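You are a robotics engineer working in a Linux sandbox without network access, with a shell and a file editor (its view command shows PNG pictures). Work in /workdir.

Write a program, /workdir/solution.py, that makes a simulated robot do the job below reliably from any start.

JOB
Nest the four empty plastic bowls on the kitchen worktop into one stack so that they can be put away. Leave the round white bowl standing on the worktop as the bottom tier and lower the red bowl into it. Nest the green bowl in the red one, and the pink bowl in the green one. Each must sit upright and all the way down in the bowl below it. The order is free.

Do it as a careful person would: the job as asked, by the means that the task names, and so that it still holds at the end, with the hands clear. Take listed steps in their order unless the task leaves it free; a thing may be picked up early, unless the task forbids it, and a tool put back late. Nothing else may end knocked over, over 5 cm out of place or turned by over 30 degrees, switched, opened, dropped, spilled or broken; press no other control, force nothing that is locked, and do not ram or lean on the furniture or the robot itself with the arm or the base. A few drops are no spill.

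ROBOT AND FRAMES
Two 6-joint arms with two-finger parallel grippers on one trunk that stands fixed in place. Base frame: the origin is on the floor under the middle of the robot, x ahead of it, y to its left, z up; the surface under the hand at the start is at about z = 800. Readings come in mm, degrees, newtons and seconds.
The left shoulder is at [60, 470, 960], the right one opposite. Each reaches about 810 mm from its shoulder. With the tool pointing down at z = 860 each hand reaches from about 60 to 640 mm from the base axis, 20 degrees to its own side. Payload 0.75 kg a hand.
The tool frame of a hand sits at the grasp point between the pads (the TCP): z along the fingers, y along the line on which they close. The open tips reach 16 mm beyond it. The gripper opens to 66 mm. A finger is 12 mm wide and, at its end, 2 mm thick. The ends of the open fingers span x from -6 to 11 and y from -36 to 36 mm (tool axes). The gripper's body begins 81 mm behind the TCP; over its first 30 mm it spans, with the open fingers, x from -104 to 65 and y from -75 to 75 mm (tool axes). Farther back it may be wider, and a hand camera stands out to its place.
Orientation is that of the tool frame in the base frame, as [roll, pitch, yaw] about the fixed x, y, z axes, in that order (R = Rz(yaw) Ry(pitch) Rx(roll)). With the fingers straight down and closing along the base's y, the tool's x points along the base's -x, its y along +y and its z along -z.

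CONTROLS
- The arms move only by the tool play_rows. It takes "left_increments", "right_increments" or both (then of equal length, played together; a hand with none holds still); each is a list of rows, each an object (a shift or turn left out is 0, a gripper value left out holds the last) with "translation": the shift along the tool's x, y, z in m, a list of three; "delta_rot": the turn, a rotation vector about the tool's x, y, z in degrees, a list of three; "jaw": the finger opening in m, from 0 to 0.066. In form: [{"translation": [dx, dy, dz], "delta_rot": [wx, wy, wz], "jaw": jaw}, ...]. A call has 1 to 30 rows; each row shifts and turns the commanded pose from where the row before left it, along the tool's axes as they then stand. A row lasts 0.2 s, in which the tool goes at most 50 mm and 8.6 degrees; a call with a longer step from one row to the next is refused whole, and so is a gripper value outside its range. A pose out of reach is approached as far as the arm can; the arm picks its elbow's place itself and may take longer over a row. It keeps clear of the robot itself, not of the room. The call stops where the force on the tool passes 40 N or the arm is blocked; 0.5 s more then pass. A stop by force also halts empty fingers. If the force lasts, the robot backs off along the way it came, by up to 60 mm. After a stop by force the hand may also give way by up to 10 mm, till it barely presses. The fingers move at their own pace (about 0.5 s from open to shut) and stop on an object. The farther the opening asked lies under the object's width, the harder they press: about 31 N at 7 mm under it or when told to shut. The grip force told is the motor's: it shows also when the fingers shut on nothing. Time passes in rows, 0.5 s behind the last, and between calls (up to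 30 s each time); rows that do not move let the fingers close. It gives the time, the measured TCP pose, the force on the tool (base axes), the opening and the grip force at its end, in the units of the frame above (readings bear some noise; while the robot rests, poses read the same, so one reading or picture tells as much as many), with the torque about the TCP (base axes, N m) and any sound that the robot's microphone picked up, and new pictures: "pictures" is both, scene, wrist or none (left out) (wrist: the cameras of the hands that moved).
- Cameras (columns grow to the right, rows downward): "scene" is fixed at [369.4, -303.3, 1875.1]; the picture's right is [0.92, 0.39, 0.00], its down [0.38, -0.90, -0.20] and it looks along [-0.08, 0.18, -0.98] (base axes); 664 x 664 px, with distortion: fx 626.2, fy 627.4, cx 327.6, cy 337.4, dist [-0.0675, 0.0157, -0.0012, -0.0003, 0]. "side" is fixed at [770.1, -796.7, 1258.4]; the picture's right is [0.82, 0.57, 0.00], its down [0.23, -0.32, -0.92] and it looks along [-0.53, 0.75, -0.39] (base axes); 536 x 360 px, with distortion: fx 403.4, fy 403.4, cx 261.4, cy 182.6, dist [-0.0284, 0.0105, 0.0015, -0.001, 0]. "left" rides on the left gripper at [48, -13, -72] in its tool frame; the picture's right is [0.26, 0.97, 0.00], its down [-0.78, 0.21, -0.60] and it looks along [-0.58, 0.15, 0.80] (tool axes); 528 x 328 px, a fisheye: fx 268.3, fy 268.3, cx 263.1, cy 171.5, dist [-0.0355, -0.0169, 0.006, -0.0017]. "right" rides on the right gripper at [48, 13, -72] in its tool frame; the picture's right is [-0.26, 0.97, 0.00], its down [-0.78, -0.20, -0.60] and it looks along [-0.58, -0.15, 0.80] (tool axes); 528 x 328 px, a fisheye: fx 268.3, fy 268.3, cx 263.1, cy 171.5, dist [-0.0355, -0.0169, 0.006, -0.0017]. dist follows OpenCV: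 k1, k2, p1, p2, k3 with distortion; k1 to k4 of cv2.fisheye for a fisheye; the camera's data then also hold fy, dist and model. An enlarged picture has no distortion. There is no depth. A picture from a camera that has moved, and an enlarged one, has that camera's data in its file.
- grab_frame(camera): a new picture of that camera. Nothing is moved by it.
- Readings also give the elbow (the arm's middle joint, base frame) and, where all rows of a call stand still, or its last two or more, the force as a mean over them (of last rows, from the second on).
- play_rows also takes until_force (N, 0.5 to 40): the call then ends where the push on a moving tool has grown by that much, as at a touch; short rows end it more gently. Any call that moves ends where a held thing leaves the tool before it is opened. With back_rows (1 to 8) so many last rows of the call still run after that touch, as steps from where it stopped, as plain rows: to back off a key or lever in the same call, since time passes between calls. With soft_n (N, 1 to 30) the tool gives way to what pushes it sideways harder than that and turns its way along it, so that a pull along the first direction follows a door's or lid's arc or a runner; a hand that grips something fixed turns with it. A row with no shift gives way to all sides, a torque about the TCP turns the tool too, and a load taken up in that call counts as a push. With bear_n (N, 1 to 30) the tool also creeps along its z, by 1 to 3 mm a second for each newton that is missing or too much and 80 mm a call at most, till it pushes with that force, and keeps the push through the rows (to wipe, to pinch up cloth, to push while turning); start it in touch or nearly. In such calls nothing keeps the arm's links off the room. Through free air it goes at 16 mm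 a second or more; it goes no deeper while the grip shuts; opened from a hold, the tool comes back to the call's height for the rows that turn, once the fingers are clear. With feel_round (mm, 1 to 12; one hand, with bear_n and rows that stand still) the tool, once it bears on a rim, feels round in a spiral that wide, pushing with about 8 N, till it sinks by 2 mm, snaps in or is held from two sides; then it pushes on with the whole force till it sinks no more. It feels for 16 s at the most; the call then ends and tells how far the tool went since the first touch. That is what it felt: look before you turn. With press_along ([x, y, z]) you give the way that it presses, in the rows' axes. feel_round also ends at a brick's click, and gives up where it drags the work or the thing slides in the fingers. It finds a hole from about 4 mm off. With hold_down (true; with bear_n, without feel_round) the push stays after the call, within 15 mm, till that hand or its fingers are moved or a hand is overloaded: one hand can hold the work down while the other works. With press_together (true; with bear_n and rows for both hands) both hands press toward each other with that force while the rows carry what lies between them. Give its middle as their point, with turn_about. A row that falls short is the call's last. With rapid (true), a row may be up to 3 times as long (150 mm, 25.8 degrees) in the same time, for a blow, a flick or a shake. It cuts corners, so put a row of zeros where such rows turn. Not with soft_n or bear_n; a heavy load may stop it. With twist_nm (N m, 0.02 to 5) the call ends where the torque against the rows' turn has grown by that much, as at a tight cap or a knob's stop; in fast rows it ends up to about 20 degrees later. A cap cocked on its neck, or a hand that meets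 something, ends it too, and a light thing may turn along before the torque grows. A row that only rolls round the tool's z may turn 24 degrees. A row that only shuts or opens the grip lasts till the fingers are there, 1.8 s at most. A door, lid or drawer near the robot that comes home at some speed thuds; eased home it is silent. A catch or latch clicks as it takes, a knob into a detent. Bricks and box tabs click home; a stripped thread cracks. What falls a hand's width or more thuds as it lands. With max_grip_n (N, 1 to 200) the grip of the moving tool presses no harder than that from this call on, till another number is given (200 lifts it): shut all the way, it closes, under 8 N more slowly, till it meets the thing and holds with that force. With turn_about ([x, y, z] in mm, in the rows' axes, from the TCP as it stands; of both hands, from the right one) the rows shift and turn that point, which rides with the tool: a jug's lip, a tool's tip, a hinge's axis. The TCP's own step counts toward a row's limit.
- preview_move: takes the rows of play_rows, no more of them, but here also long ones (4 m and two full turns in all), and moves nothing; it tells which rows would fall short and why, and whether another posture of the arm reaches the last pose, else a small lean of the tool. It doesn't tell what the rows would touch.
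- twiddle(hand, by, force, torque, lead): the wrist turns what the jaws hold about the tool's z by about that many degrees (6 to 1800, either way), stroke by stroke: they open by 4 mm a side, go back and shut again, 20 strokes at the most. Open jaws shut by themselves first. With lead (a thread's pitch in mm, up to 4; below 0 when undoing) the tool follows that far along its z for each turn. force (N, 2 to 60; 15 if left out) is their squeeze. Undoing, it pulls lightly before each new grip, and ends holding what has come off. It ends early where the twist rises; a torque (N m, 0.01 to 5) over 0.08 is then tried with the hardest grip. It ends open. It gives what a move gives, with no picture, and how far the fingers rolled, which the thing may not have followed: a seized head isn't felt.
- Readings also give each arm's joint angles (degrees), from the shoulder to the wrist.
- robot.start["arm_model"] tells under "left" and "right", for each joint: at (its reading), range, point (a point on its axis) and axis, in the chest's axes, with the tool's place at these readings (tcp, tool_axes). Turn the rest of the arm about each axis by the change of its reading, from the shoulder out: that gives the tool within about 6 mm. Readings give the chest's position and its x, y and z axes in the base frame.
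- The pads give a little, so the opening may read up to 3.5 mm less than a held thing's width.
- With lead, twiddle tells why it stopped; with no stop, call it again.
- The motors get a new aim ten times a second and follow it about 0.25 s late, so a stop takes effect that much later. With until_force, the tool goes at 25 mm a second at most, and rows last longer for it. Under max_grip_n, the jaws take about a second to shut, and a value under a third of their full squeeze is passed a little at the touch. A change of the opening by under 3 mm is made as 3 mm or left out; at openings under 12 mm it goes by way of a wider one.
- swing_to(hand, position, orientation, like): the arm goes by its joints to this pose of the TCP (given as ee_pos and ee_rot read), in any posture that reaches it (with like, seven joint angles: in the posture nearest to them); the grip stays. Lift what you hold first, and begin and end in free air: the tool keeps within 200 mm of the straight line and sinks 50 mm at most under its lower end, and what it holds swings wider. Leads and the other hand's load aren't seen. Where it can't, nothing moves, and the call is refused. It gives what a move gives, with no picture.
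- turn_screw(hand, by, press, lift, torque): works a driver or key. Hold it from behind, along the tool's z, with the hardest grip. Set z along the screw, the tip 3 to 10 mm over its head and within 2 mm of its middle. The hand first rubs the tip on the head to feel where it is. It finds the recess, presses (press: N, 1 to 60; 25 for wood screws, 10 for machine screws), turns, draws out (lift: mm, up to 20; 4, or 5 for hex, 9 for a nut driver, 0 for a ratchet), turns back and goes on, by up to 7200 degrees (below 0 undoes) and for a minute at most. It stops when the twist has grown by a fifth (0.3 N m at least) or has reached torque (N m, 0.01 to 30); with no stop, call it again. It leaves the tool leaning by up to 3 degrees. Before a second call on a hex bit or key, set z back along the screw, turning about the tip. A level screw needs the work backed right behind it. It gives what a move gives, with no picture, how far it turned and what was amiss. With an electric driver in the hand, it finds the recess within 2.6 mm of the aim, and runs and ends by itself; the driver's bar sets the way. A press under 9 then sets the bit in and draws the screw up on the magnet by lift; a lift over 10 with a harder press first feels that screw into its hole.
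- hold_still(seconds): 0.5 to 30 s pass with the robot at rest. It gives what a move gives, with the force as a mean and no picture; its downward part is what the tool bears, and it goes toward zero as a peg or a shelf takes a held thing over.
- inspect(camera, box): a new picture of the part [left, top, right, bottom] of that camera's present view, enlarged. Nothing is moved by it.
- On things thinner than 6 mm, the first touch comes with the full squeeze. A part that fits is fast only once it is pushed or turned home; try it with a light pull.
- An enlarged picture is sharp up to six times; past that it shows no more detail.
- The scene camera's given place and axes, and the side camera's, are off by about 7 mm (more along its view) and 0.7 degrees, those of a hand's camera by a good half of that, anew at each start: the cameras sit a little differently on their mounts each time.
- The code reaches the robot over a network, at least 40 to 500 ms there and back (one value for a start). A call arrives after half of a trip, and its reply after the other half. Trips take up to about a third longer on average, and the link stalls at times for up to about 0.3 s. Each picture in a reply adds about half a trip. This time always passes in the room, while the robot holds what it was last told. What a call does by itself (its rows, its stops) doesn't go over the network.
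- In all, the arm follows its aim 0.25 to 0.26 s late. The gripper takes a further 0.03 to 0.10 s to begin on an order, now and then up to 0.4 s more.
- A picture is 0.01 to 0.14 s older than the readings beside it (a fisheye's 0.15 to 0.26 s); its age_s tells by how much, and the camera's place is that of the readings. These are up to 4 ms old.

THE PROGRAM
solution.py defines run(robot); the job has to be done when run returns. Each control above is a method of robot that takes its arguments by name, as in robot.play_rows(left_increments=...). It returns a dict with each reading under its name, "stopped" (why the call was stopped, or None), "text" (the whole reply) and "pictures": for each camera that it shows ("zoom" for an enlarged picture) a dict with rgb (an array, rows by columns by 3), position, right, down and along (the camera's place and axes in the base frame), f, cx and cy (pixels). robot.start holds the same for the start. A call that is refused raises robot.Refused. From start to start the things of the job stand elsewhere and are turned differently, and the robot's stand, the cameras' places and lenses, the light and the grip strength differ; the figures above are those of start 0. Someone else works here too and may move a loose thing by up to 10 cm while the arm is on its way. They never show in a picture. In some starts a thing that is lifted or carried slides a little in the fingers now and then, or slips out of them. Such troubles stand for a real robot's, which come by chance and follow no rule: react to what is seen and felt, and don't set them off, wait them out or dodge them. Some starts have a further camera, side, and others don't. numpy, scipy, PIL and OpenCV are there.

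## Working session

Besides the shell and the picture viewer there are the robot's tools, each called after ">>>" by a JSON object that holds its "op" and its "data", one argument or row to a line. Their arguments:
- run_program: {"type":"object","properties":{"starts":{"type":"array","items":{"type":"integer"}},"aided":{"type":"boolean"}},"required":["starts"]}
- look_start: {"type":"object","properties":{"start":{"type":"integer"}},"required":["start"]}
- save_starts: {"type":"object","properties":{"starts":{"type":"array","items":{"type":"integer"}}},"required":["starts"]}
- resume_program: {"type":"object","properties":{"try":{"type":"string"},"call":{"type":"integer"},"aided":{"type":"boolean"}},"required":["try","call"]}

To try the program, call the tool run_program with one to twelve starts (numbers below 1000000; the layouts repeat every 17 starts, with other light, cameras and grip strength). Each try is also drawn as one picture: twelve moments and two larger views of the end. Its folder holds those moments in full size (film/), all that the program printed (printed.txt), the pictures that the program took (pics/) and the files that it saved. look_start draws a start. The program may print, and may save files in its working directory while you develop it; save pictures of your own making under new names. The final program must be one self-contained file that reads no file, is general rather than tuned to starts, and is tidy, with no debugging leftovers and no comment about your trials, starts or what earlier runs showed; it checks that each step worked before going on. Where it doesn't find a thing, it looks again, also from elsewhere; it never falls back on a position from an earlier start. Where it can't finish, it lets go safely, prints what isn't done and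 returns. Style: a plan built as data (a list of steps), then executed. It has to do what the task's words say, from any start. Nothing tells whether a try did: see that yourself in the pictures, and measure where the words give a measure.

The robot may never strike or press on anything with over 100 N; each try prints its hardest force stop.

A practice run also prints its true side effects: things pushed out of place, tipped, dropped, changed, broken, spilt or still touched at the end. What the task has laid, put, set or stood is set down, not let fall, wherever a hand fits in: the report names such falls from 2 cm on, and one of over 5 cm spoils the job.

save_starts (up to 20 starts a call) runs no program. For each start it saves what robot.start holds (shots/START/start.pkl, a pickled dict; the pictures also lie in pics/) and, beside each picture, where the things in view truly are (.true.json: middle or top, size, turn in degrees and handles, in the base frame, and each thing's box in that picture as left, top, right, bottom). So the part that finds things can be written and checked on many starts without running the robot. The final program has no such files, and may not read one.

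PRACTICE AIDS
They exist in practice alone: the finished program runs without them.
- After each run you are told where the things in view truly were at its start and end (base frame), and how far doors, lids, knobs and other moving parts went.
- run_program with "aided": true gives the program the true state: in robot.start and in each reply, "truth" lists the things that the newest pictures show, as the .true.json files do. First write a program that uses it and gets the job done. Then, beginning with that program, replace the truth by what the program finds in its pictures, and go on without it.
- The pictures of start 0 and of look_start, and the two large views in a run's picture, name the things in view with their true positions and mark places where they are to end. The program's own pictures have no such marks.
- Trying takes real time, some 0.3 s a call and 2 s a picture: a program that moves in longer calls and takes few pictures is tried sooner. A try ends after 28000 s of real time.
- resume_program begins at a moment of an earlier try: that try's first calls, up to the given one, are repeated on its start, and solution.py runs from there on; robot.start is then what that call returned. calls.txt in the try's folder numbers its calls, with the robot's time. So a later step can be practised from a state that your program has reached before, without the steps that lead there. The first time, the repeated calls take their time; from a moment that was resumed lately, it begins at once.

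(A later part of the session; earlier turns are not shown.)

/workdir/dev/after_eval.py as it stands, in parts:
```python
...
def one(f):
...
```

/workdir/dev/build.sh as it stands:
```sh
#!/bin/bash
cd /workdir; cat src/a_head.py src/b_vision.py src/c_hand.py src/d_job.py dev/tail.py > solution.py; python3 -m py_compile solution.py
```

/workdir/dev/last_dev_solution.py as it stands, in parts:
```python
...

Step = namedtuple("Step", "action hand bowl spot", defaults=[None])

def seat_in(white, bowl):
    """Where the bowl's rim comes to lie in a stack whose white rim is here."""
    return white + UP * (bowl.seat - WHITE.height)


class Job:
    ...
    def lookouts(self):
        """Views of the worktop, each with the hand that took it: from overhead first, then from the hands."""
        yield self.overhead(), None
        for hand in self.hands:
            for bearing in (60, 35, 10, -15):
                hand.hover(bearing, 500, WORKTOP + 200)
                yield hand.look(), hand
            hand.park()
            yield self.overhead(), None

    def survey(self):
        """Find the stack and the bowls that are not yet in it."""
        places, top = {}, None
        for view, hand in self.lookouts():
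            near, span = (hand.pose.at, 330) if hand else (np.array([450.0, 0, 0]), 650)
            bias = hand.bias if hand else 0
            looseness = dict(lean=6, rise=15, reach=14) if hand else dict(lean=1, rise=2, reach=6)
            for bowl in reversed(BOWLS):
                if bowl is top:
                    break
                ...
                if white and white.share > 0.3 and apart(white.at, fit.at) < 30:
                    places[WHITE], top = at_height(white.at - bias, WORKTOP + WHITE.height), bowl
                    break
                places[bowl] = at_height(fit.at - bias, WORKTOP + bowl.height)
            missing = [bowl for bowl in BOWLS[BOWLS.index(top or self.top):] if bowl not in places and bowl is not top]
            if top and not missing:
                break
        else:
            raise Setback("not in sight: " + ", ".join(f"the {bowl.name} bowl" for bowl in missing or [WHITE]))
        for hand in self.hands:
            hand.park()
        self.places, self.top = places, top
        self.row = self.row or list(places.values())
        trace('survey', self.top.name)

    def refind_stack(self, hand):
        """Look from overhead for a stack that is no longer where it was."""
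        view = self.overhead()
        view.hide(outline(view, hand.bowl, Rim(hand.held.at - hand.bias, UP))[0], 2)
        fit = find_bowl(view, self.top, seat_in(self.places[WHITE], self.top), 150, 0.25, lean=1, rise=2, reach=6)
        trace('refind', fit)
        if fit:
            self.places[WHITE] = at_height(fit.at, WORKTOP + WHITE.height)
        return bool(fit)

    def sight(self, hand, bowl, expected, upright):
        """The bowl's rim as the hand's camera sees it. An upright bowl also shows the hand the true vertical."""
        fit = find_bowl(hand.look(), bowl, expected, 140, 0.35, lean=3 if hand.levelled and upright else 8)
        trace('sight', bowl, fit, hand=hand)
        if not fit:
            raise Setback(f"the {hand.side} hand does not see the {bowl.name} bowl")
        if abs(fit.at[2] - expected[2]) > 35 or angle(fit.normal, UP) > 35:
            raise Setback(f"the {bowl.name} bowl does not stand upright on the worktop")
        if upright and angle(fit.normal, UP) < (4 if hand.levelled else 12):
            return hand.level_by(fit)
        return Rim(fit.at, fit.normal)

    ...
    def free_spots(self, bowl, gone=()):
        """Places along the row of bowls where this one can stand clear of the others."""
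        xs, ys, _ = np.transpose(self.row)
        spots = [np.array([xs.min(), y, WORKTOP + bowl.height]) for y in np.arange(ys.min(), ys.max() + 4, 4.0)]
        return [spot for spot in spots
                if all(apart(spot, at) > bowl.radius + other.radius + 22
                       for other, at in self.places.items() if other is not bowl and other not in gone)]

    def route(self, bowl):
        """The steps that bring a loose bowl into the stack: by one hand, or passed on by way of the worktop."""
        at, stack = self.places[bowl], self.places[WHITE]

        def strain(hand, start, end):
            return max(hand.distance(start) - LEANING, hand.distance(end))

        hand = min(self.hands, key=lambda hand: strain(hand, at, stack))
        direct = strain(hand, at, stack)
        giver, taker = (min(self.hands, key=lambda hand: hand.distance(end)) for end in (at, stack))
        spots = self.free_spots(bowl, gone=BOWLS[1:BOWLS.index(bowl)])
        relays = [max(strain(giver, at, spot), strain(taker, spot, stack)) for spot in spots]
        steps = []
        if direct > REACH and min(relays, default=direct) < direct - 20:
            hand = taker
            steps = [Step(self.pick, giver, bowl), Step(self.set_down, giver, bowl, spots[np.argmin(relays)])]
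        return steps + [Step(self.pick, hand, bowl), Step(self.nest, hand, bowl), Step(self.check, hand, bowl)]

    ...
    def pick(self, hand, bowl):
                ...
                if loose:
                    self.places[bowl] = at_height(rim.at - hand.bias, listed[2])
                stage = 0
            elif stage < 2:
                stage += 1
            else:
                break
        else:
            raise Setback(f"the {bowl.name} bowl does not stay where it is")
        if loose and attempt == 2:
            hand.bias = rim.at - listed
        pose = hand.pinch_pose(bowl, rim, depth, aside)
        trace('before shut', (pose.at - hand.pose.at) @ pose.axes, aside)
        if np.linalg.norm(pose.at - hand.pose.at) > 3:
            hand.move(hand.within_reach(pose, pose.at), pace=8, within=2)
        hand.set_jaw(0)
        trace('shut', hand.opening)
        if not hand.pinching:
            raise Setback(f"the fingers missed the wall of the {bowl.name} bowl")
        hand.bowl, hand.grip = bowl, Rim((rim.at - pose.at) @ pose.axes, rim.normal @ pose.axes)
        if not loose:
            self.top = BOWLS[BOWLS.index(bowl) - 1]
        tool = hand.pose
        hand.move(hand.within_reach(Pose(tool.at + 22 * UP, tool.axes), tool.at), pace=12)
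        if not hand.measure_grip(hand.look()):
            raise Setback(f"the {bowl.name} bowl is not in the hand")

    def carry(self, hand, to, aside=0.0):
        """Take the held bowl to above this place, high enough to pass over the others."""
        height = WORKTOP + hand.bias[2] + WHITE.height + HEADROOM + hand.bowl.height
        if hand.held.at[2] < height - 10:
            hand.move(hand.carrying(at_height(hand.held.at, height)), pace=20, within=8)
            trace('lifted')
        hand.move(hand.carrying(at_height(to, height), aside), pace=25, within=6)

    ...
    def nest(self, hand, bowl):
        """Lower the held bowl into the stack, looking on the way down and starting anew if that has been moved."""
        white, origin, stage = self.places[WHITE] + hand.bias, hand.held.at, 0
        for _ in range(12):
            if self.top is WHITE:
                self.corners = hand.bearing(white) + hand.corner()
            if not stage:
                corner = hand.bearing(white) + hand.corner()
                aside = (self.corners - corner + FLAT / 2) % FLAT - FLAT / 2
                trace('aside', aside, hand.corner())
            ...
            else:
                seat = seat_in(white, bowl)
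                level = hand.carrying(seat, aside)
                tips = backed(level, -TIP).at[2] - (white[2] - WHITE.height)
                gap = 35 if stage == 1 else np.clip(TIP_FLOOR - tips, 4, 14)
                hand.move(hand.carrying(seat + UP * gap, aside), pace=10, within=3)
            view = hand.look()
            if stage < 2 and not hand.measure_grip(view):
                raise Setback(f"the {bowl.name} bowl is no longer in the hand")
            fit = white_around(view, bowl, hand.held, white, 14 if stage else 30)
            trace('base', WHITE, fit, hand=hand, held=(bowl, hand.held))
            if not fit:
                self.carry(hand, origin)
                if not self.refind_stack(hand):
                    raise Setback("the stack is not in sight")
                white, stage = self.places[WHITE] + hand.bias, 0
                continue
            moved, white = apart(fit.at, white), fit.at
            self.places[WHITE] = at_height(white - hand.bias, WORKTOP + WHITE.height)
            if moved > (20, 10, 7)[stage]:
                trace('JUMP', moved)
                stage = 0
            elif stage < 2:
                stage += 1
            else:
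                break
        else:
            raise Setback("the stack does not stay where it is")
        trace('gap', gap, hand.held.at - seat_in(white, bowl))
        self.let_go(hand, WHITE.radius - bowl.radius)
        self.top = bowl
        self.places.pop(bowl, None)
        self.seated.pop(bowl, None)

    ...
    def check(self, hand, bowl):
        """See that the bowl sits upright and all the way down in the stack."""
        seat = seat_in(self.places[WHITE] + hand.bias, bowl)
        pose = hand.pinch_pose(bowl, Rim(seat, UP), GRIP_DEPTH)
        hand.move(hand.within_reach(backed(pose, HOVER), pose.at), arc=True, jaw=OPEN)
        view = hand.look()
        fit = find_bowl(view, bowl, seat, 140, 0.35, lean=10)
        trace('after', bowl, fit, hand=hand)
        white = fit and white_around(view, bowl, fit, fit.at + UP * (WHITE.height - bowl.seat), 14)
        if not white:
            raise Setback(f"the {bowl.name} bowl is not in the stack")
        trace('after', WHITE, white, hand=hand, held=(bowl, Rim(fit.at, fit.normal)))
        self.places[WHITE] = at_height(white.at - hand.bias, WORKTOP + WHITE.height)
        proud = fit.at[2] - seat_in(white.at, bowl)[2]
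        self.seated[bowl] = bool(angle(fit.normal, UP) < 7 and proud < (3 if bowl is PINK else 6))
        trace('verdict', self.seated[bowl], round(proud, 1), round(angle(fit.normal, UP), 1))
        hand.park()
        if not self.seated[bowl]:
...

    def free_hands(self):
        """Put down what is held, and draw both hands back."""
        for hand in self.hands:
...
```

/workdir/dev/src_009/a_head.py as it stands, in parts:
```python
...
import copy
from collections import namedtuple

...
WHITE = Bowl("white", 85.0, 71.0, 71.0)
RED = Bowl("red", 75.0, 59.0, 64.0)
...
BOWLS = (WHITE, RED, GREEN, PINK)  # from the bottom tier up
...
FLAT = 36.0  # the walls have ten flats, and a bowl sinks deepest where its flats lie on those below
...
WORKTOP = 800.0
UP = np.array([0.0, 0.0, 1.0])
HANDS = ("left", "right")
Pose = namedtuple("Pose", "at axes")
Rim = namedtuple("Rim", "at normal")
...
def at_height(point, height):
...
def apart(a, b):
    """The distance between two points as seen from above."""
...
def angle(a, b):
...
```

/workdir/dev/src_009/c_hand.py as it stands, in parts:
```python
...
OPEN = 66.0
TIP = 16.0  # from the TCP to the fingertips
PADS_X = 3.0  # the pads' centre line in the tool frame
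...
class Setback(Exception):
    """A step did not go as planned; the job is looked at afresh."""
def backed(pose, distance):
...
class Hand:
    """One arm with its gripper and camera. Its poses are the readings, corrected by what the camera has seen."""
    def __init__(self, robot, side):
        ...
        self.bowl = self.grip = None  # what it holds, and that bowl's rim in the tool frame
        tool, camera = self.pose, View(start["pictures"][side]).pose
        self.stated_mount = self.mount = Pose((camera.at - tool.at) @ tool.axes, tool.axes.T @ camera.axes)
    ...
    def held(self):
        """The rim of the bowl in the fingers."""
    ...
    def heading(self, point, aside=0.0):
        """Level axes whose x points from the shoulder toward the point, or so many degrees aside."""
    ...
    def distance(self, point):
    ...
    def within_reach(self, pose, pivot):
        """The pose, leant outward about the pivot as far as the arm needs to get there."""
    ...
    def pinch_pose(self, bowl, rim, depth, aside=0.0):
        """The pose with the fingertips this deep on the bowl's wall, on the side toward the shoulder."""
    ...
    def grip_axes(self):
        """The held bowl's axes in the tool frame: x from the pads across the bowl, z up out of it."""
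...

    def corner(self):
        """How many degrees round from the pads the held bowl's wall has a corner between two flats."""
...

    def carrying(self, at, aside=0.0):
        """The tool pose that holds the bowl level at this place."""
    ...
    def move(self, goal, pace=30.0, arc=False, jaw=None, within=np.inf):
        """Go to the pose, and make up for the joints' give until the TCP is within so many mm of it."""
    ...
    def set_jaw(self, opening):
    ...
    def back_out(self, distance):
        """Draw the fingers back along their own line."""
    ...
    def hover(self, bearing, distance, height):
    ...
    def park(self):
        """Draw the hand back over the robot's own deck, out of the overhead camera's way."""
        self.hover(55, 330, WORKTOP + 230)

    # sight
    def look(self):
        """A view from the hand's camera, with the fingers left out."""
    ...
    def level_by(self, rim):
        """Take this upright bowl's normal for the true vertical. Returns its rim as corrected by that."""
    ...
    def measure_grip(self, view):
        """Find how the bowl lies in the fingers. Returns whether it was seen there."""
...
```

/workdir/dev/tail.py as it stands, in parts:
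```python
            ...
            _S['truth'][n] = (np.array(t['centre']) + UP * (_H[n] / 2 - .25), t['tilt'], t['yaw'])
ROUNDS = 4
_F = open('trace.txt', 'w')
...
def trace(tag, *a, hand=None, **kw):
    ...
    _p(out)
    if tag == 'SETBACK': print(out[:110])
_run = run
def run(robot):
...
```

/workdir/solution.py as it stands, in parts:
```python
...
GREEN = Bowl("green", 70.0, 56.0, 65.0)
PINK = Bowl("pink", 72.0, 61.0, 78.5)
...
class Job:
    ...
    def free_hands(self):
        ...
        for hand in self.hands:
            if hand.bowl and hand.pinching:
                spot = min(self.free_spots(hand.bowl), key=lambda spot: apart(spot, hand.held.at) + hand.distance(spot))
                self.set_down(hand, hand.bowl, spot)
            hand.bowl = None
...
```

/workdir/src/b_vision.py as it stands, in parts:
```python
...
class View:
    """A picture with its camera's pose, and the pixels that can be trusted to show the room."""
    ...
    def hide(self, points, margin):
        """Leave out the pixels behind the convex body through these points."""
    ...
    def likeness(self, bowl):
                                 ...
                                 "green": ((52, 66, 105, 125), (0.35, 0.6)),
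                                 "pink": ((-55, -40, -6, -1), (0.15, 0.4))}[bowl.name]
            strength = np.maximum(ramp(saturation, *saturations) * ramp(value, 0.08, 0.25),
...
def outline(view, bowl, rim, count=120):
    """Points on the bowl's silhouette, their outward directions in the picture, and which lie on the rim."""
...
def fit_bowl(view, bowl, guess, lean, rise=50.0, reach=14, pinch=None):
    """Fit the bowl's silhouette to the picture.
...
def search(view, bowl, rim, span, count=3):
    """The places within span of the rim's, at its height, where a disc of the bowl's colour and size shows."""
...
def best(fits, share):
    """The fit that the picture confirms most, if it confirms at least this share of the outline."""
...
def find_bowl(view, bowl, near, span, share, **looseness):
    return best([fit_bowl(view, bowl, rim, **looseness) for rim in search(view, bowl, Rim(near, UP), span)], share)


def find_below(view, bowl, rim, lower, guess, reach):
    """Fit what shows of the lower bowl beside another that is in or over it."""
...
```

```bash
cd /workdir; cp -r src dev/src_011; python3 - <<'EOF'
p='src/b_vision.py'; s=open(p).read()
s=s.replace('"pink": ((-55, -40, -6, -1), (0.15, 0.4))','"pink": ((-75, -62, -6, -1), (0.15, 0.4))')
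s=s.replace('''    return best([fit_bowl(view, bowl, rim, **looseness) for rim in search(view, bowl, Rim(near, UP), span)], share)
''','''    guesses = [Rim(near, UP), *search(view, bowl, Rim(near, UP), span)]
    return best([fit_bowl(view, bowl, guess, **looseness) for guess in guesses], share)
''')
open(p,'w').write(s)

p='src/c_hand.py'; s=open(p).read()
old=s[s.index("    def corner(self)"):s.index("    def carrying(")]
s=s.replace(old,'''    def twist(self):
        """By how many degrees the fingers have turned the held bowl as they shut."""
        x, y, _ = (self.grip.at - [PADS_X, 0, 0]) @ self.grip_axes()
        return np.degrees(np.arctan2(y, x))

    def corner(self):
        """How many degrees round from the pads the held bowl's wall has a corner between two flats."""
        straddling = self.opening > 2.7
        return np.clip(1.4 * self.twist(), -FLAT / 2, FLAT / 2) if straddling else FLAT / 2

''')
s=s.replace('''        self.hover(55, 330, WORKTOP + 230)
''','''        self.hover(55, 330, WORKTOP + 230)
''')
open(p,'w').write(s)
EOF
cat > src/d_job.py <<'EOF'
# ---------------------------------------------------------------- the job

GRIP_DEPTH = 28.0  # of the fingertips, from the rim down the wall
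HOVER = 110.0  # the hand looks at a bowl from this far back along the fingers
HEADROOM = 26.0  # between a carried bowl and the rims that it passes over
TIP_FLOOR = 64.0  # in the stack, the fingertips go little lower than this over the worktop
LAST_WAY = 20.0  # at most so much of its way into the stack a bowl slides down the opening fingers
REACH = 712.0  # from the shoulder to a bowl that the hand still holds level with ease
LEANING = 25.0  # a bowl can be picked up this much farther away
SIDES = (0, 15, -15, 30, -30, 45, -45)  # where a wall can be pinched, from the side toward the shoulder
RESEATS = 2
ROUNDS = 12

Step = namedtuple("Step", "action hand bowl spot", defaults=[None])


class OutOfSight(Setback):
    """A bowl was not found from any lookout."""


def seat_in(white, bowl):
    """Where the bowl's rim comes to lie in a stack whose white rim is here."""
    return white + UP * (bowl.seat - WHITE.height)


class Job:
    def __init__(self, robot):
        self.robot = robot
        self.hands = [Hand(robot, side) for side in HANDS]
        self.places = {}  # of the white bowl and the loose ones, as the overhead camera has them
        self.top = WHITE  # the uppermost bowl in the stack
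        self.seated = {WHITE: True}  # for the nested bowls that were checked: whether they sit as they should
        self.reseats = Counter()
        self.corners = 0.0  # the bearing of the corners of the bowls in the stack
        self.row = None  # where the bowls stood at first: along there the worktop is known to be sound

    # finding things

    def overhead(self):
        return View(self.robot.grab_frame(camera="scene")["pictures"]["scene"])

    def lookouts(self):
        """Views of the worktop, each with the hand that took it: from overhead first, then from the hands."""
        yield self.overhead(), None
        for hand in self.hands:
            for bearing in (60, 35, 10, -15):
                hand.hover(bearing, 500, WORKTOP + 200)
                yield hand.look(), hand
            hand.park()
            yield self.overhead(), None

    def survey(self):
        """Find the stack and the bowls that are not yet in it."""
        places, top = {}, None
        for view, hand in self.lookouts():
            near, span = (hand.pose.at, 330) if hand else (np.array([450.0, 0, 0]), 650)
            bias = hand.bias if hand else 0
            looseness = dict(lean=6, rise=15, reach=14) if hand else dict(lean=1, rise=2, reach=6)
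            for bowl in reversed(BOWLS):
                if bowl is top:
                    break
                if bowl in places:
                    continue
                fit = find_bowl(view, bowl, at_height(near, WORKTOP + bowl.height), span, 0.5, **looseness)
                trace('found', hand and hand.side, bowl.name, fit and (fit.at, round(fit.share, 2)))
                if not fit:
                    continue
                white = fit if bowl is WHITE else find_below(
                    view, bowl, fit, WHITE, at_height(fit.at, WORKTOP + WHITE.height), looseness["reach"])
                if white and white.share > 0.3 and apart(white.at, fit.at) < 30:
                    places[WHITE], top = at_height(white.at - bias, WORKTOP + WHITE.height), bowl
                    break
                places[bowl] = at_height(fit.at - bias, WORKTOP + bowl.height)
            missing = [bowl for bowl in BOWLS[BOWLS.index(top or self.top):] if bowl not in places and bowl is not top]
            if top and not missing:
                break
        else:
            raise OutOfSight("not in sight: " + ", ".join(f"the {bowl.name} bowl" for bowl in missing or [WHITE]))
        for hand in self.hands:
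            hand.park()
        self.places, self.top = places, top
        self.row = self.row or list(places.values())
        trace('survey', self.top.name)

    def refind_stack(self, hand):
        """Look from overhead for a stack that is no longer where it was."""
        view = self.overhead()
        view.hide(outline(view, hand.bowl, Rim(hand.held.at - hand.bias, UP))[0], 2)
        fit = find_bowl(view, self.top, seat_in(self.places[WHITE], self.top), 150, 0.25, lean=1, rise=2, reach=6)
        trace('refind', fit)
        if not fit:
            raise Setback("the stack is not in sight")
        self.places[WHITE] = at_height(fit.at, WORKTOP + WHITE.height)

    def sight(self, hand, bowl, expected, upright):
        """The bowl's rim as the hand's camera sees it. An upright bowl also shows the hand the true vertical."""
        fit = find_bowl(hand.look(), bowl, expected, 140, 0.35, lean=3 if hand.levelled and upright else 8)
        trace('sight', bowl, fit, hand=hand)
        if not fit:
            raise Setback(f"the {hand.side} hand does not see the {bowl.name} bowl")
        if abs(fit.at[2] - expected[2]) > 35 or angle(fit.normal, UP) > 35:
            raise Setback(f"the {bowl.name} bowl does not stand upright on the worktop")
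        if upright and angle(fit.normal, UP) < (4 if hand.levelled else 12):
            return hand.level_by(fit)
        return Rim(fit.at, fit.normal)

    def stack_under(self, view, hand, white, reach):
        """Where the white rim is under the held bowl; where it fades into a light ground, the top bowl tells it."""
        for lower in (WHITE, self.top):
            guess = seat_in(white, lower)
            fit = find_below(view, hand.bowl, hand.held, lower, guess, reach)
            trace('base', lower, fit, hand=hand, held=(hand.bowl, hand.held))
            if fit:
                return white + fit.at - guess
        return None

    def view_stack(self, hand, bowl, aside):
        """Look at the stack from above. Returns the rim of its top bowl and the place of the white one."""
        seat = seat_in(self.places[WHITE] + hand.bias, bowl)
        pose = hand.pinch_pose(bowl, Rim(seat, UP), TIP, aside)
        hand.move(hand.within_reach(backed(pose, HOVER), pose.at), arc=True, jaw=OPEN)
        view = hand.look()
        fit = find_bowl(view, bowl, seat, 140, 0.35, lean=10)
        white = fit and find_below(view, bowl, fit, WHITE, fit.at + UP * (WHITE.height - bowl.seat), 14)
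        if not white:
            trace('after', bowl, fit, hand=hand)
            return None
        # The white wall takes on the colour of the bowl beside it, so the edge nearest the seat is preferred.
        close = fit_bowl(view, bowl, Rim(seat_in(white.at, bowl), UP), lean=4, rise=8, reach=5)
        fit = best([close], 0.85 * fit.share) or fit
        trace('after', bowl, fit, hand=hand)
        trace('after', WHITE, white, hand=hand, held=(bowl, Rim(fit.at, fit.normal)))
        self.places[WHITE] = at_height(white.at - hand.bias, WORKTOP + WHITE.height)
        return Rim(fit.at, fit.normal), white.at

    # planning

    def room(self, point, bowl, gone=()):
        """How far the point is from the nearest bowl other than this one."""
        return min(apart(point, at) - other.radius
                   for other, at in self.places.items() if other is not bowl and other not in gone)

    def free_spots(self, bowl, gone=()):
        """Places along the row of bowls where this one can stand clear of the others."""
        xs, ys, _ = np.transpose(self.row)
        spots = [np.array([xs.min(), y, WORKTOP + bowl.height]) for y in np.arange(ys.min(), ys.max() + 4, 4.0)]
        return [spot for spot in spots if self.room(spot, bowl, gone) > bowl.radius + 22]

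    def route(self, bowl):
        """The steps that bring a loose bowl into the stack: by one hand, or passed on by way of the worktop."""
        at, stack = self.places[bowl], self.places[WHITE]

        def strain(hand, start, end):
            return max(hand.distance(start) - LEANING, hand.distance(end))

        hand = min(self.hands, key=lambda hand: strain(hand, at, stack))
        direct = strain(hand, at, stack)
        giver, taker = (min(self.hands, key=lambda hand: hand.distance(end)) for end in (at, stack))
        spots = self.free_spots(bowl, gone=BOWLS[1:BOWLS.index(bowl)])
        relays = [max(strain(giver, at, spot), strain(taker, spot, stack)) for spot in spots]
        steps = []
        if direct > REACH and min(relays, default=direct) < direct - 20:
            hand = taker
            steps = [Step(self.pick, giver, bowl), Step(self.set_down, giver, bowl, spots[np.argmin(relays)])]
        return steps + [Step(self.pick, hand, bowl), Step(self.nest, hand, bowl), Step(self.check, hand, bowl)]

    def plan(self):
        """The steps that are still to do."""
        hand = min(self.hands, key=lambda hand: hand.distance(self.places[WHITE]))
        steps = []
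        if self.top not in self.seated:
            steps = [Step(self.check, hand, self.top)]
        elif not self.seated[self.top] and self.reseats[self.top] < RESEATS:
            steps = [Step(action, hand, self.top) for action in (self.loosen, self.nest, self.check)]
        for bowl in BOWLS[BOWLS.index(self.top) + 1:]:
            steps += self.route(bowl)
        return steps

    # parts of steps

    def grasp(self, hand, bowl, rim, pose):
        """Shut the fingers on the wall at this pose, lift the bowl a little and see that it has come along."""
        trace('before shut', (pose.at - hand.pose.at) @ pose.axes)
        if np.linalg.norm(pose.at - hand.pose.at) > 3:
            hand.move(hand.within_reach(pose, pose.at), pace=8, within=2)
        hand.set_jaw(0)
        trace('shut', hand.opening)
        if not hand.pinching:
            raise Setback(f"the fingers missed the wall of the {bowl.name} bowl")
        hand.bowl, hand.grip = bowl, Rim((rim.at - pose.at) @ pose.axes, rim.normal @ pose.axes)
        tool = hand.pose
        hand.move(hand.within_reach(Pose(tool.at + 22 * UP, tool.axes), tool.at), pace=12)
        if not hand.measure_grip(hand.look()):
            raise Setback(f"the {bowl.name} bowl is not in the hand")

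    def carry(self, hand, to, aside=0.0):
        """Take the held bowl to above this place, high enough to pass over the others."""
        height = WORKTOP + hand.bias[2] + WHITE.height + HEADROOM + hand.bowl.height
        if hand.held.at[2] < height - 10:
            hand.move(hand.carrying(at_height(hand.held.at, height)), pace=20, within=8)
            trace('lifted')
        hand.move(hand.carrying(at_height(to, height), aside), pace=25, within=6)

    def let_go(self, hand, opening):
        trace('release')
        hand.set_jaw(opening)
        hand.bowl = None
        trace('opened')
        tool = hand.pose
        hand.back_out(48)
        trace('out', (hand.pose.at - tool.at) @ tool.axes)

    # the steps

    def pick(self, hand, bowl):
        """Pinch a loose bowl's wall and lift it, looking on the way down and starting anew if it has been moved."""
        listed = self.places[bowl]
        rim, stage = Rim(listed + hand.bias, UP), 0

        def finger_room(aside):
            at = self.places[bowl]
            return min(self.room(at - hand.heading(at, aside)[:, 0] * (bowl.radius + 35), bowl), 34)

        for attempt in range(12):
            aside = max(SIDES, key=finger_room)
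            pose = hand.pinch_pose(bowl, rim, GRIP_DEPTH, aside)
            goal = hand.within_reach(backed(pose, (HOVER + 12, GRIP_DEPTH + 29, 0)[stage]), pose.at)
            if stage:
                hand.move(goal, pace=15, jaw=32, within=3)
            else:
                hand.move(goal, arc=True, jaw=OPEN)
            expected, rim = rim, self.sight(hand, bowl, rim.at, True)
            if apart(rim.at, expected.at) > (45, 18, 10)[stage]:
                trace('JUMP', apart(rim.at, expected.at))
                if stage:
                    hand.back_out(60)
                self.places[bowl], stage = at_height(rim.at - hand.bias, listed[2]), 0
            elif stage < 2:
                stage += 1
            else:
                break
        else:
            raise Setback(f"the {bowl.name} bowl does not stay where it is")
        if attempt == 2:
            hand.bias = rim.at - listed
        trace('side', aside)
        self.grasp(hand, bowl, rim, hand.pinch_pose(bowl, rim, GRIP_DEPTH, aside))

    def loosen(self, hand, bowl):
        """Lift a badly seated bowl a little, by the part of its wall that stands highest out of the stack."""
        self.reseats[bowl] += 1
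        seen = self.view_stack(hand, bowl, 0)
        if not seen:
            raise Setback(f"the {bowl.name} bowl is not in the stack")
        rim, white = seen
        aside = max(SIDES, key=lambda aside: hand.heading(rim.at, aside)[:, 0] @ rim.normal - abs(aside) / 2000)
        free_wall = hand.pinch_pose(bowl, rim, TIP, aside).at[2] - white[2]
        depth = np.clip(free_wall, 8, TIP)
        trace('free', free_wall, aside)
        if free_wall < 0:
            raise Setback(f"the wall of the {bowl.name} bowl cannot be reached")
        pose = hand.pinch_pose(bowl, rim, depth, aside)
        hand.move(hand.within_reach(backed(pose, depth + 20), pose.at), pace=15, jaw=16, within=3)
        fit = best([fit_bowl(hand.look(), bowl, rim, lean=3, rise=5, reach=10)], 0.3)
        trace('sight', bowl, fit, hand=hand)
        if not fit:
            raise Setback(f"the {hand.side} hand does not see the {bowl.name} bowl")
        self.grasp(hand, bowl, fit, hand.pinch_pose(bowl, fit, depth, aside))
        self.top = BOWLS[BOWLS.index(bowl) - 1]
        self.corners = hand.bearing(fit.at) + aside + hand.corner() - hand.twist() + FLAT / 2

    def nest(self, hand, bowl):
        """Lower the held bowl into the stack, looking on the way down and starting anew if that has been moved."""
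        white, origin, aside = self.places[WHITE] + hand.bias, hand.held.at, 0.0
        stage = 0 if bowl in self.places else 1
        for _ in range(12):
            corner = hand.bearing(white) + hand.corner() + aside
            if self.top is WHITE:
                self.corners = corner
            aside += (self.corners - corner + FLAT / 2) % FLAT - FLAT / 2
            trace('aside', aside, hand.corner())
            if stage:
                seat = seat_in(white, bowl)
                tips = backed(hand.carrying(seat, aside), -TIP).at[2] - (white[2] - WHITE.height)
                gap = np.clip(TIP_FLOOR - tips, 4, LAST_WAY) + (18 if stage == 1 else 0)
                hand.move(hand.carrying(seat + UP * gap, aside), pace=10, within=3)
            else:
                self.carry(hand, white, aside)
            view = hand.look()
            if stage < 2 and not hand.measure_grip(view):
                raise Setback(f"the {bowl.name} bowl is no longer in the hand")
            seen = self.stack_under(view, hand, white, 14 if stage else 30)
            if seen is None:
                self.carry(hand, origin)
                self.refind_stack(hand)
                white, stage = self.places[WHITE] + hand.bias, 0
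                continue
            moved, white = apart(seen, white), seen
            self.places[WHITE] = at_height(white - hand.bias, WORKTOP + WHITE.height)
            if moved > (20, 10, 7)[stage]:
                trace('JUMP', moved)
                stage = 0
            elif stage < 2:
                stage += 1
            else:
                break
        else:
            raise Setback("the stack does not stay where it is")
        trace('gap', gap, hand.held.at - seat_in(white, bowl))
        self.let_go(hand, WHITE.radius - bowl.radius)
        self.top = bowl
        self.places.pop(bowl, None)
        self.seated.pop(bowl, None)

    def set_down(self, hand, bowl, spot):
        self.carry(hand, spot + hand.bias)
        for gap in (25, 1):
            hand.measure_grip(hand.look())
            hand.move(hand.carrying(spot + hand.bias + UP * gap), pace=10, within=3)
        self.let_go(hand, 30)
        self.places[bowl] = spot
        hand.park()

    def check(self, hand, bowl):
        """See that the bowl sits upright and all the way down. A fault counts if a second view shows it too."""
        for aside in (0, 25 * hand.inward):
            seen = self.view_stack(hand, bowl, aside)
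            if seen:
                rim, white = seen
                proud = rim.at[2] - seat_in(white, bowl)[2]
                self.seated[bowl] = angle(rim.normal, UP) < 6 and proud < (5 if bowl is RED else 3)
                trace('verdict', bool(self.seated[bowl]), round(proud, 1), round(angle(rim.normal, UP), 1))
                if self.seated[bowl]:
                    break
        hand.park()
        if not self.seated.get(bowl):
            raise Setback(f"the {bowl.name} bowl does not sit upright and all the way down in the stack")

    # the whole

    def free_hands(self):
        """Put down what is held, and draw both hands back."""
        for hand in self.hands:
            if hand.bowl in self.places and hand.pinching:
                spots = self.free_spots(hand.bowl) or [self.places[hand.bowl]]
                spot = min(spots, key=lambda spot: apart(spot, hand.held.at) + hand.distance(spot))
                self.set_down(hand, hand.bowl, spot)
            hand.bowl = None
            if hand.pose.at[2] < WORKTOP + 140:
                hand.set_jaw(max(hand.opening, 12))
                hand.back_out(70)
            hand.park()
            if not hand.levelled:
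                hand.look()  # over the deck the fingers' outline shows well, and with it the camera's place

    def work(self):
        """Survey, plan and execute until nothing is left to do, afresh after each setback."""
        searches = 0
        for _ in range(ROUNDS):
            try:
                self.free_hands()
                self.survey()
                steps = self.plan()
                if not steps:
                    return
                for action, hand, bowl, spot in steps:
                    trace('STEP', action.__name__, hand.side, bowl.name, spot)
                    action(hand, bowl) if spot is None else action(hand, bowl, spot)
            except (Setback, self.robot.Refused) as setback:
                trace('SETBACK', setback)
                print(f"Setback: {setback}")
                searches = searches + 1 if isinstance(setback, OutOfSight) else 0
                if searches == 2:
                    break
        for _ in range(3):
            try:
                return self.free_hands()
            except (Setback, self.robot.Refused) as setback:
                print(f"Setback: {setback}")

    def report(self):
        nested = BOWLS[:BOWLS.index(self.top) + 1]
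        faults = [f"the {bowl.name} bowl is not in the stack" for bowl in BOWLS if bowl not in nested]
        faults += [f"the {bowl.name} bowl was not seen to sit upright and all the way down"
                   for bowl in nested if not self.seated.get(bowl)]
        print("Not done: " + "; ".join(faults) if faults else "The four bowls are nested.")


def run(robot):
    job = Job(robot)
    job.work()
    job.report()
EOF
sed -i 's/^from collections import namedtuple/from collections import Counter, namedtuple/' src/a_head.py
python3 - <<'EOF'
p='/workdir/dev/tail.py'; s=open(p).read()
s=s.replace("\n    if tag == 'SETBACK': print(out[:110])","")
s=s.replace("ROUNDS = 4","ROUNDS = 6")
open(p,'w').write(s)
p='/workdir/dev/summ.py'; s=open(p).read()
s=s.replace("        elif m:","        elif 'STEP     loosen' in l: cur+=' |LOOSEN'\n        elif m:")
open(p,'w').write(s)
EOF
dev/build.sh; python3 dev/after_eval.py 007 009 011 | tail -n 22
```

```text
red 30 
 mean [ 0.13 -0.97  0.78  1.17 -0.69  2.81  0.78  1.11 -0.75  2.73  0.67  0.74] 
 min  [ 0.   -1.    0.67  0.12 -2.91  0.48  0.65  0.09 -2.8   0.43  0.53  0.67] 
 max  [1.   0.   0.9  3.66 2.43 4.78 0.91 3.66 2.52 4.8  0.76 0.79]
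green 29 
 mean [ 0.07 -1.29  0.86  2.1  -1.56  1.65  0.85  2.03 -1.47  1.6   0.64  0.73] 
 min  [ 0.   -1.5   0.76  0.95 -2.57  0.4   0.76  0.98 -2.32  0.49  0.42  0.65] 
 max  [1.   1.5  0.98 4.17 1.17 3.85 0.99 4.14 1.16 3.75 0.81 0.82]
pink 26 
 mean [ 0.12 -0.46  0.78  1.66 -1.06  1.25  0.78  1.53 -0.98  1.29  0.5   0.58] 
 min  [ 0.   -0.5   0.57  0.33 -4.02  0.21  0.6   0.32 -3.14  0.18  0.42  0.53] 
 max  [1.   0.5  0.88 3.66 0.08 2.53 0.88 3.36 0.08 2.55 0.7  0.75]
007_start1 59 green [ 0.   -1.5   0.76  3.15 -2.48  1.38  0.76  3.05 -2.32  1.25  0.61  0.66]
007_start2 86 pink [2.   5.5  0.7  0.67 4.11 2.93 0.7  0.69 4.02 2.91 0.38 0.42]
009_start0 27 red [ 1.   -1.    0.78  3.66  2.43  4.78  0.76  3.66  2.52  4.8   0.74  0.77]
009_start13 58 green [5.   2.5  0.73 4.52 2.37 2.31 0.72 4.42 2.26 2.31 0.67 0.73]
009_start4 50 green [13.    6.5   0.61 16.85  9.35  5.16  0.52 12.71  5.62  2.81  0.6   0.63]
011_start13 99 pink [ 0.   -0.5   0.57  3.66 -4.02  1.91  0.6   3.36 -3.14  2.18  0.45  0.57]
011_start13 157 pink [2.   6.5  0.67 1.88 6.15 3.27 0.68 1.49 5.39 2.91 0.43 0.48]
011_start14 56 green [ 0.   -1.5   0.86  4.17 -2.36  3.85  0.86  4.14 -2.28  3.75  0.56  0.72]
011_start2 94 pink [4.   2.5  0.67 2.04 2.16 1.88 0.67 2.52 1.91 2.39 0.39 0.5 ]
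```

```bash
cd /workdir; python3 - <<'EOF'
p='src/d_job.py'; s=open(p).read()
s=s.replace('''        self.row = None  # where the bowls stood at first: along there the worktop is known to be sound
''','''        self.row = {}  # where the bowls stood at first: along there the worktop is known to be sound
''')
s=s.replace("self.row = self.row or list(places.values())","self.row = {**places, **self.row}")
s=s.replace("np.transpose(self.row)","np.transpose(list(self.row.values()))")
s=s.replace('''            if hand.bowl in self.places and hand.pinching:
                spots = self.free_spots(hand.bowl) or [self.places[hand.bowl]]
''','''            if hand.bowl and hand.pinching:
                spots = self.free_spots(hand.bowl) or [self.row[hand.bowl]]
''')
open(p,'w').write(s)
open('dev/faults.py','w').write('''
# forced faults
_nest, _check = Job.nest, Job.check
_done = set()
def _k(job): return int(abs(job.robot.start['right_ee_pos'][0]) * 10)
def nest(self, hand, bowl):
    if bowl is PINK and 'p' not in _done:
        _done.add('p'); self.corners += 16
    if bowl is (RED, GREEN, PINK)[_k(self) % 3] and 's' not in _done:
        _done.add('s'); a = _k(self) * 2.1; d = 95 * np.array([-abs(np.cos(a)) * 0.5, np.sin(a), 0])
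        self.places[WHITE] = self.places[WHITE] + d; trace('FAKE', d)
    _nest(self, hand, bowl)
Job.nest = nest
''')
EOF
dev/build.sh; cat dev/faults.py >> solution.py
```

```text
(no output)
```

>>> {"op": "run_program", "data": {
  "starts": [15,16,18,19,20,22,25,27,30,31,33,38],
  "aided": true
}}

```text
start 15: the program ran to its end; ended at 183 s after 119 calls; force stops 0; side effects: none; picture: runs/012_start15/film.png
truly, at the start (base frame, mm): soup bowl middle [496.0, -410.0, 830.0], turned -150.0 degrees; soup bowl middle [437.0, -146.0, 836.0], turned -91.0 degrees; dessert bowl middle [387.0, 29.0, 828.0], turned -88.0 degrees; coconut bowl middle [395.0, 304.0, 831.0], turned 170.0 degrees; steel fork middle [725.0, -150.0, 889.0], turned -178.0 degrees; rice paddle middle [760.0, -160.0, 899.0], turned 0.0 degrees
truly, at the end (base frame, mm): soup bowl middle [433.0, -156.0, 834.0], turned -127.0 degrees; soup bowl middle [434.0, -154.0, 836.0], turned -91.0 degrees; dessert bowl middle [433.0, -155.0, 836.0], turned -127.0 degrees; coconut bowl middle [433.0, -155.0, 848.0], turned 125.0 degrees
truly, parts that move: bike handlebar turns from -60 (shut) to 60 (open) degrees: -42 at the start, -42 to -42 on the way, -42 at the end
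Setback: the pink bowl does not sit upright and all the way down in the stack
The four bowls are nested.

start 16: the program ran to its end; ended at 150 s after 101 calls; force stops 0; side effects: none; picture: runs/012_start16/film.png
truly, at the start (base frame, mm): soup bowl middle [507.0, -340.0, 830.0], turned -27.0 degrees; soup bowl middle [455.0, -100.0, 836.0], turned -90.0 degrees; dessert bowl middle [462.0, 131.0, 828.0], turned -5.0 degrees; coconut bowl middle [456.0, 309.0, 831.0], turned 97.0 degrees
truly, at the end (base frame, mm): soup bowl middle [447.0, -103.0, 834.0], turned -14.0 degrees; soup bowl middle [449.0, -102.0, 836.0], turned -87.0 degrees; dessert bowl middle [447.0, -103.0, 836.0], turned -12.0 degrees; coconut bowl middle [447.0, -103.0, 848.0], turned 132.0 degrees
truly, parts that move: bike handlebar turns from -60 (shut) to 60 (open) degrees: -42 at the start, -42 to -42 on the way, -42 at the end
Setback: the pink bowl does not sit upright and all the way down in the stack
The four bowls are nested.

start 18: the program ran to its end; ended at 128 s after 89 calls; force stops 0; side effects: none; picture: runs/012_start18/film.png
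truly, at the start (base frame, mm): soup bowl middle [428.0, -360.0, 830.0], turned -151.0 degrees; soup bowl middle [405.0, -100.0, 836.0], turned -90.0 degrees; dessert bowl middle [400.0, 80.0, 828.0], turned -90.0 degrees; coconut bowl middle [400.0, 250.0, 831.0], turned -90.0 degrees
truly, at the end (base frame, mm): soup bowl middle [403.0, -103.0, 834.0], turned -119.0 degrees; soup bowl middle [404.0, -104.0, 836.0], turned -90.0 degrees; dessert bowl middle [403.0, -103.0, 836.0], turned -79.0 degrees; coconut bowl middle [402.0, -102.0, 855.0], turned -100.0 degrees
Setback: the pink bowl does not sit upright and all the way down in the stack
Setback: the pink bowl is not in the stack
Setback: the pink bowl is not in the stack
Not done: the pink bowl was not seen to sit upright and all the way down

start 19: the program ran to its end; ended at 208 s after 133 calls; force stops 0; side effects: none; picture: runs/012_start19/film.png
truly, at the start (base frame, mm): soup bowl middle [474.0, -374.0, 830.0], turned -171.0 degrees; soup bowl middle [466.0, -142.0, 836.0], turned 21.0 degrees; dessert bowl middle [436.0, 61.0, 828.0], turned -88.0 degrees; coconut bowl middle [455.0, 315.0, 831.0], turned -85.0 degrees
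truly, at the end (base frame, mm): soup bowl middle [463.0, -146.0, 834.0], turned -159.0 degrees; soup bowl middle [461.0, -145.0, 836.0], turned 22.0 degrees; dessert bowl middle [463.0, -146.0, 836.0], turned -124.0 degrees; coconut bowl middle [463.0, -146.0, 848.0], turned -124.0 degrees
truly, parts that move: bike handlebar turns from -60 (shut) to 60 (open) degrees: -42 at the start, -42 to -42 on the way, -42 at the end
Setback: the pink bowl does not sit upright and all the way down in the stack
The four bowls are nested.

start 20: the program ran to its end; ended at 194 s after 111 calls; force stops 0; side effects: none; picture: runs/012_start20/film.png
truly, at the start (base frame, mm): soup bowl middle [500.0, -401.0, 830.0], turned -83.0 degrees; soup bowl middle [587.0, -120.0, 836.0], turned -103.0 degrees; dessert bowl middle [450.0, 80.0, 828.0], turned -90.0 degrees; coconut bowl middle [446.0, 316.0, 831.0], turned -179.0 degrees
truly, at the end (base frame, mm): soup bowl middle [580.0, -125.0, 834.0], turned -64.0 degrees; soup bowl middle [580.0, -123.0, 836.0], turned -102.0 degrees; dessert bowl middle [579.0, -125.0, 836.0], turned -136.0 degrees; coconut bowl middle [579.0, -125.0, 853.0], turned 141.0 degrees
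truly, parts that move: bike handlebar turns from -60 (shut) to 60 (open) degrees: -42 at the start, -42 to -42 on the way, -42 at the end
The four bowls are nested.

start 22: the program ran to its end; ended at 131 s after 89 calls; force stops 0; side effects: none; picture: runs/012_start22/film.png
truly, at the start (base frame, mm): soup bowl middle [536.0, -328.0, 830.0], turned -94.0 degrees; soup bowl middle [455.0, -100.0, 836.0], turned -90.0 degrees; dessert bowl middle [450.0, 80.0, 828.0], turned -90.0 degrees; coconut bowl middle [453.0, 275.0, 831.0], turned -80.0 degrees; saucepan middle [182.0, -968.0, 948.0], turned -140.0 degrees; oil bottle cap middle [700.0, -828.0, 991.0], turned -90.0 degrees; oil bottle middle [700.0, -828.0, 899.0], turned -90.0 degrees
truly, at the end (base frame, mm): soup bowl middle [448.0, -98.0, 834.0], turned -85.0 degrees; soup bowl middle [449.0, -99.0, 836.0], turned -88.0 degrees; dessert bowl middle [447.0, -98.0, 836.0], turned -79.0 degrees; coconut bowl middle [446.0, -97.0, 854.0], turned -105.0 degrees
Setback: the pink bowl does not sit upright and all the way down in the stack
Setback: the pink bowl is not in the stack
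Setback: the pink bowl is not in the stack
Not done: the pink bowl was not seen to sit upright and all the way down

start 25: the program ran to its end; ended at 137 s after 90 calls; force stops 0; side effects: none; picture: runs/012_start25/film.png
truly, at the start (base frame, mm): soup bowl middle [510.0, -305.0, 830.0], turned -163.0 degrees; soup bowl middle [403.0, -67.0, 836.0], turned -82.0 degrees; dessert bowl middle [389.0, 125.0, 828.0], turned -165.0 degrees; coconut bowl middle [401.0, 332.0, 831.0], turned -165.0 degrees; saucepan middle [132.0, -968.0, 948.0], turned -140.0 degrees; oil bottle cap middle [650.0, -828.0, 991.0], turned -90.0 degrees; oil bottle middle [650.0, -828.0, 899.0], turned -90.0 degrees; rice cooker lid middle [640.0, -1005.0, 1013.0], turned to -0.0 degrees (shut 0.0, open 88.0)
truly, at the end (base frame, mm): soup bowl middle [400.0, -67.0, 834.0], turned -151.0 degrees; soup bowl middle [400.0, -69.0, 836.0], turned -80.0 degrees; dessert bowl middle [400.0, -67.0, 836.0], turned 174.0 degrees; coconut bowl middle [397.0, -63.0, 857.0], turned 160.0 degrees
truly, parts that move: rice cooker lid turns from 0 (shut) to 88 (open) degrees: -0 at the start, -0 to -0 on the way, -0 at the end; bike handlebar turns from -60 (shut) to 60 (open) degrees: -42 at the start, -42 to -42 on the way, -42 at the end
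Setback: the pink bowl does not sit upright and all the way down in the stack
Setback: the pink bowl is not in the stack
Setback: the pink bowl is not in the stack
Not done: the pink bowl was not seen to sit upright and all the way down

start 27: the program ran to its end; ended at 176 s after 105 calls; force stops 0; side effects: none; picture: runs/012_start27/film.png
truly, at the start (base frame, mm): soup bowl middle [530.0, -306.0, 830.0], turned 13.0 degrees; soup bowl middle [526.0, -80.0, 836.0], turned 94.0 degrees; dessert bowl middle [517.0, 121.0, 828.0], turned -1.0 degrees; coconut bowl middle [502.0, 322.0, 831.0], turned -74.0 degrees; saucepan middle [232.0, -968.0, 948.0], turned -140.0 degrees; rice cooker lever middle [603.0, -950.0, 868.0], slid to -0.0 (shut 0.0, open 18.0); oil bottle cap middle [750.0, -828.0, 991.0], turned -90.0 degrees
truly, at the end (base frame, mm): soup bowl middle [520.0, -79.0, 834.0], turned 23.0 degrees; soup bowl middle [520.0, -81.0, 836.0], turned 96.0 degrees; dessert bowl middle [520.0, -78.0, 836.0], turned -12.0 degrees; coconut bowl middle [519.0, -78.0, 854.0], turned -108.0 degrees
truly, parts that move: rice cooker lever slides from 0 (shut) to 18 (open) mm: -0 at the start, -0 to -0 on the way, -0 at the end; bike handlebar turns from -60 (shut) to 60 (open) degrees: -42 at the start, -42 to -42 on the way, -42 at the end
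The four bowls are nested.

start 30: the program ran to its end; ended at 249 s after 174 calls; force stops 0; side effects: none; picture: runs/012_start30/film.png
truly, at the start (base frame, mm): soup bowl middle [465.0, -334.0, 830.0], turned -178.0 degrees; soup bowl middle [455.0, -150.0, 836.0], turned -90.0 degrees; dessert bowl middle [450.0, 30.0, 828.0], turned -90.0 degrees; coconut bowl middle [449.0, 266.0, 831.0], turned -53.0 degrees
truly, at the end (base frame, mm): soup bowl middle [447.0, -152.0, 834.0], turned -156.0 degrees; soup bowl middle [448.0, -151.0, 836.0], turned -87.0 degrees; dessert bowl middle [448.0, -152.0, 836.0], turned -79.0 degrees; coconut bowl middle [448.0, -152.0, 848.0], turned -79.0 degrees
truly, parts that move: bike handlebar turns from -60 (shut) to 60 (open) degrees: -42 at the start, -42 to -42 on the way, -42 at the end
Setback: the pink bowl does not stay where it is
Setback: the pink bowl does not sit upright and all the way down in the stack
Setback: the pink bowl does not sit upright and all the way down in the stack
The four bowls are nested.

start 31: the program ran to its end; ended at 147 s after 111 calls; force stops 0; side effects: none; picture: runs/012_start31/film.png
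truly, at the start (base frame, mm): soup bowl middle [475.0, -329.0, 830.0], turned 86.0 degrees; soup bowl middle [405.0, -100.0, 836.0], turned -90.0 degrees; dessert bowl middle [400.0, 80.0, 828.0], turned -90.0 degrees; coconut bowl middle [391.0, 265.0, 831.0], turned -177.0 degrees
truly, at the end (base frame, mm): soup bowl middle [397.0, -97.0, 834.0], turned 98.0 degrees; soup bowl middle [399.0, -96.0, 836.0], turned -85.0 degrees; dessert bowl middle [397.0, -97.0, 836.0], turned -115.0 degrees; coconut bowl middle [397.0, -97.0, 848.0], turned -151.0 degrees
Setback: the pink bowl does not sit upright and all the way down in the stack
The four bowls are nested.

start 33: the program ran to its end; ended at 138 s after 98 calls; force stops 0; side effects: none; picture: runs/012_start33/film.png
truly, at the start (base frame, mm): soup bowl middle [507.0, -340.0, 830.0], turned -27.0 degrees; soup bowl middle [455.0, -100.0, 836.0], turned -90.0 degrees; dessert bowl middle [462.0, 131.0, 828.0], turned -5.0 degrees; coconut bowl middle [456.0, 309.0, 831.0], turned 97.0 degrees
truly, at the end (base frame, mm): soup bowl middle [456.0, -100.0, 834.0], turned -16.0 degrees; soup bowl middle [455.0, -98.0, 836.0], turned -90.0 degrees; dessert bowl middle [456.0, -100.0, 836.0], turned -16.0 degrees; coconut bowl middle [456.0, -100.0, 848.0], turned 56.0 degrees
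truly, parts that move: bike handlebar turns from -60 (shut) to 60 (open) degrees: -42 at the start, -42 to -42 on the way, -42 at the end
Setback: the pink bowl does not sit upright and all the way down in the stack
The four bowls are nested.

start 38: the program ran to its end; ended at 219 s after 142 calls; force stops 0; side effects: none; picture: runs/012_start38/film.png
truly, at the start (base frame, mm): soup bowl middle [521.0, -333.0, 830.0], turned -89.0 degrees; soup bowl middle [536.0, -150.0, 836.0], turned -84.0 degrees; dessert bowl middle [496.0, 51.0, 828.0], turned 117.0 degrees; coconut bowl middle [501.0, 293.0, 831.0], turned -117.0 degrees
truly, at the end (base frame, mm): soup bowl middle [530.0, -153.0, 834.0], turned -59.0 degrees; soup bowl middle [531.0, -155.0, 836.0], turned -98.0 degrees; dessert bowl middle [530.0, -153.0, 836.0], turned 126.0 degrees; coconut bowl middle [530.0, -153.0, 848.0], turned -126.0 degrees
Setback: the green bowl does not sit upright and all the way down in the stack
Setback: the pink bowl does not sit upright and all the way down in the stack
The four bowls are nested.
```

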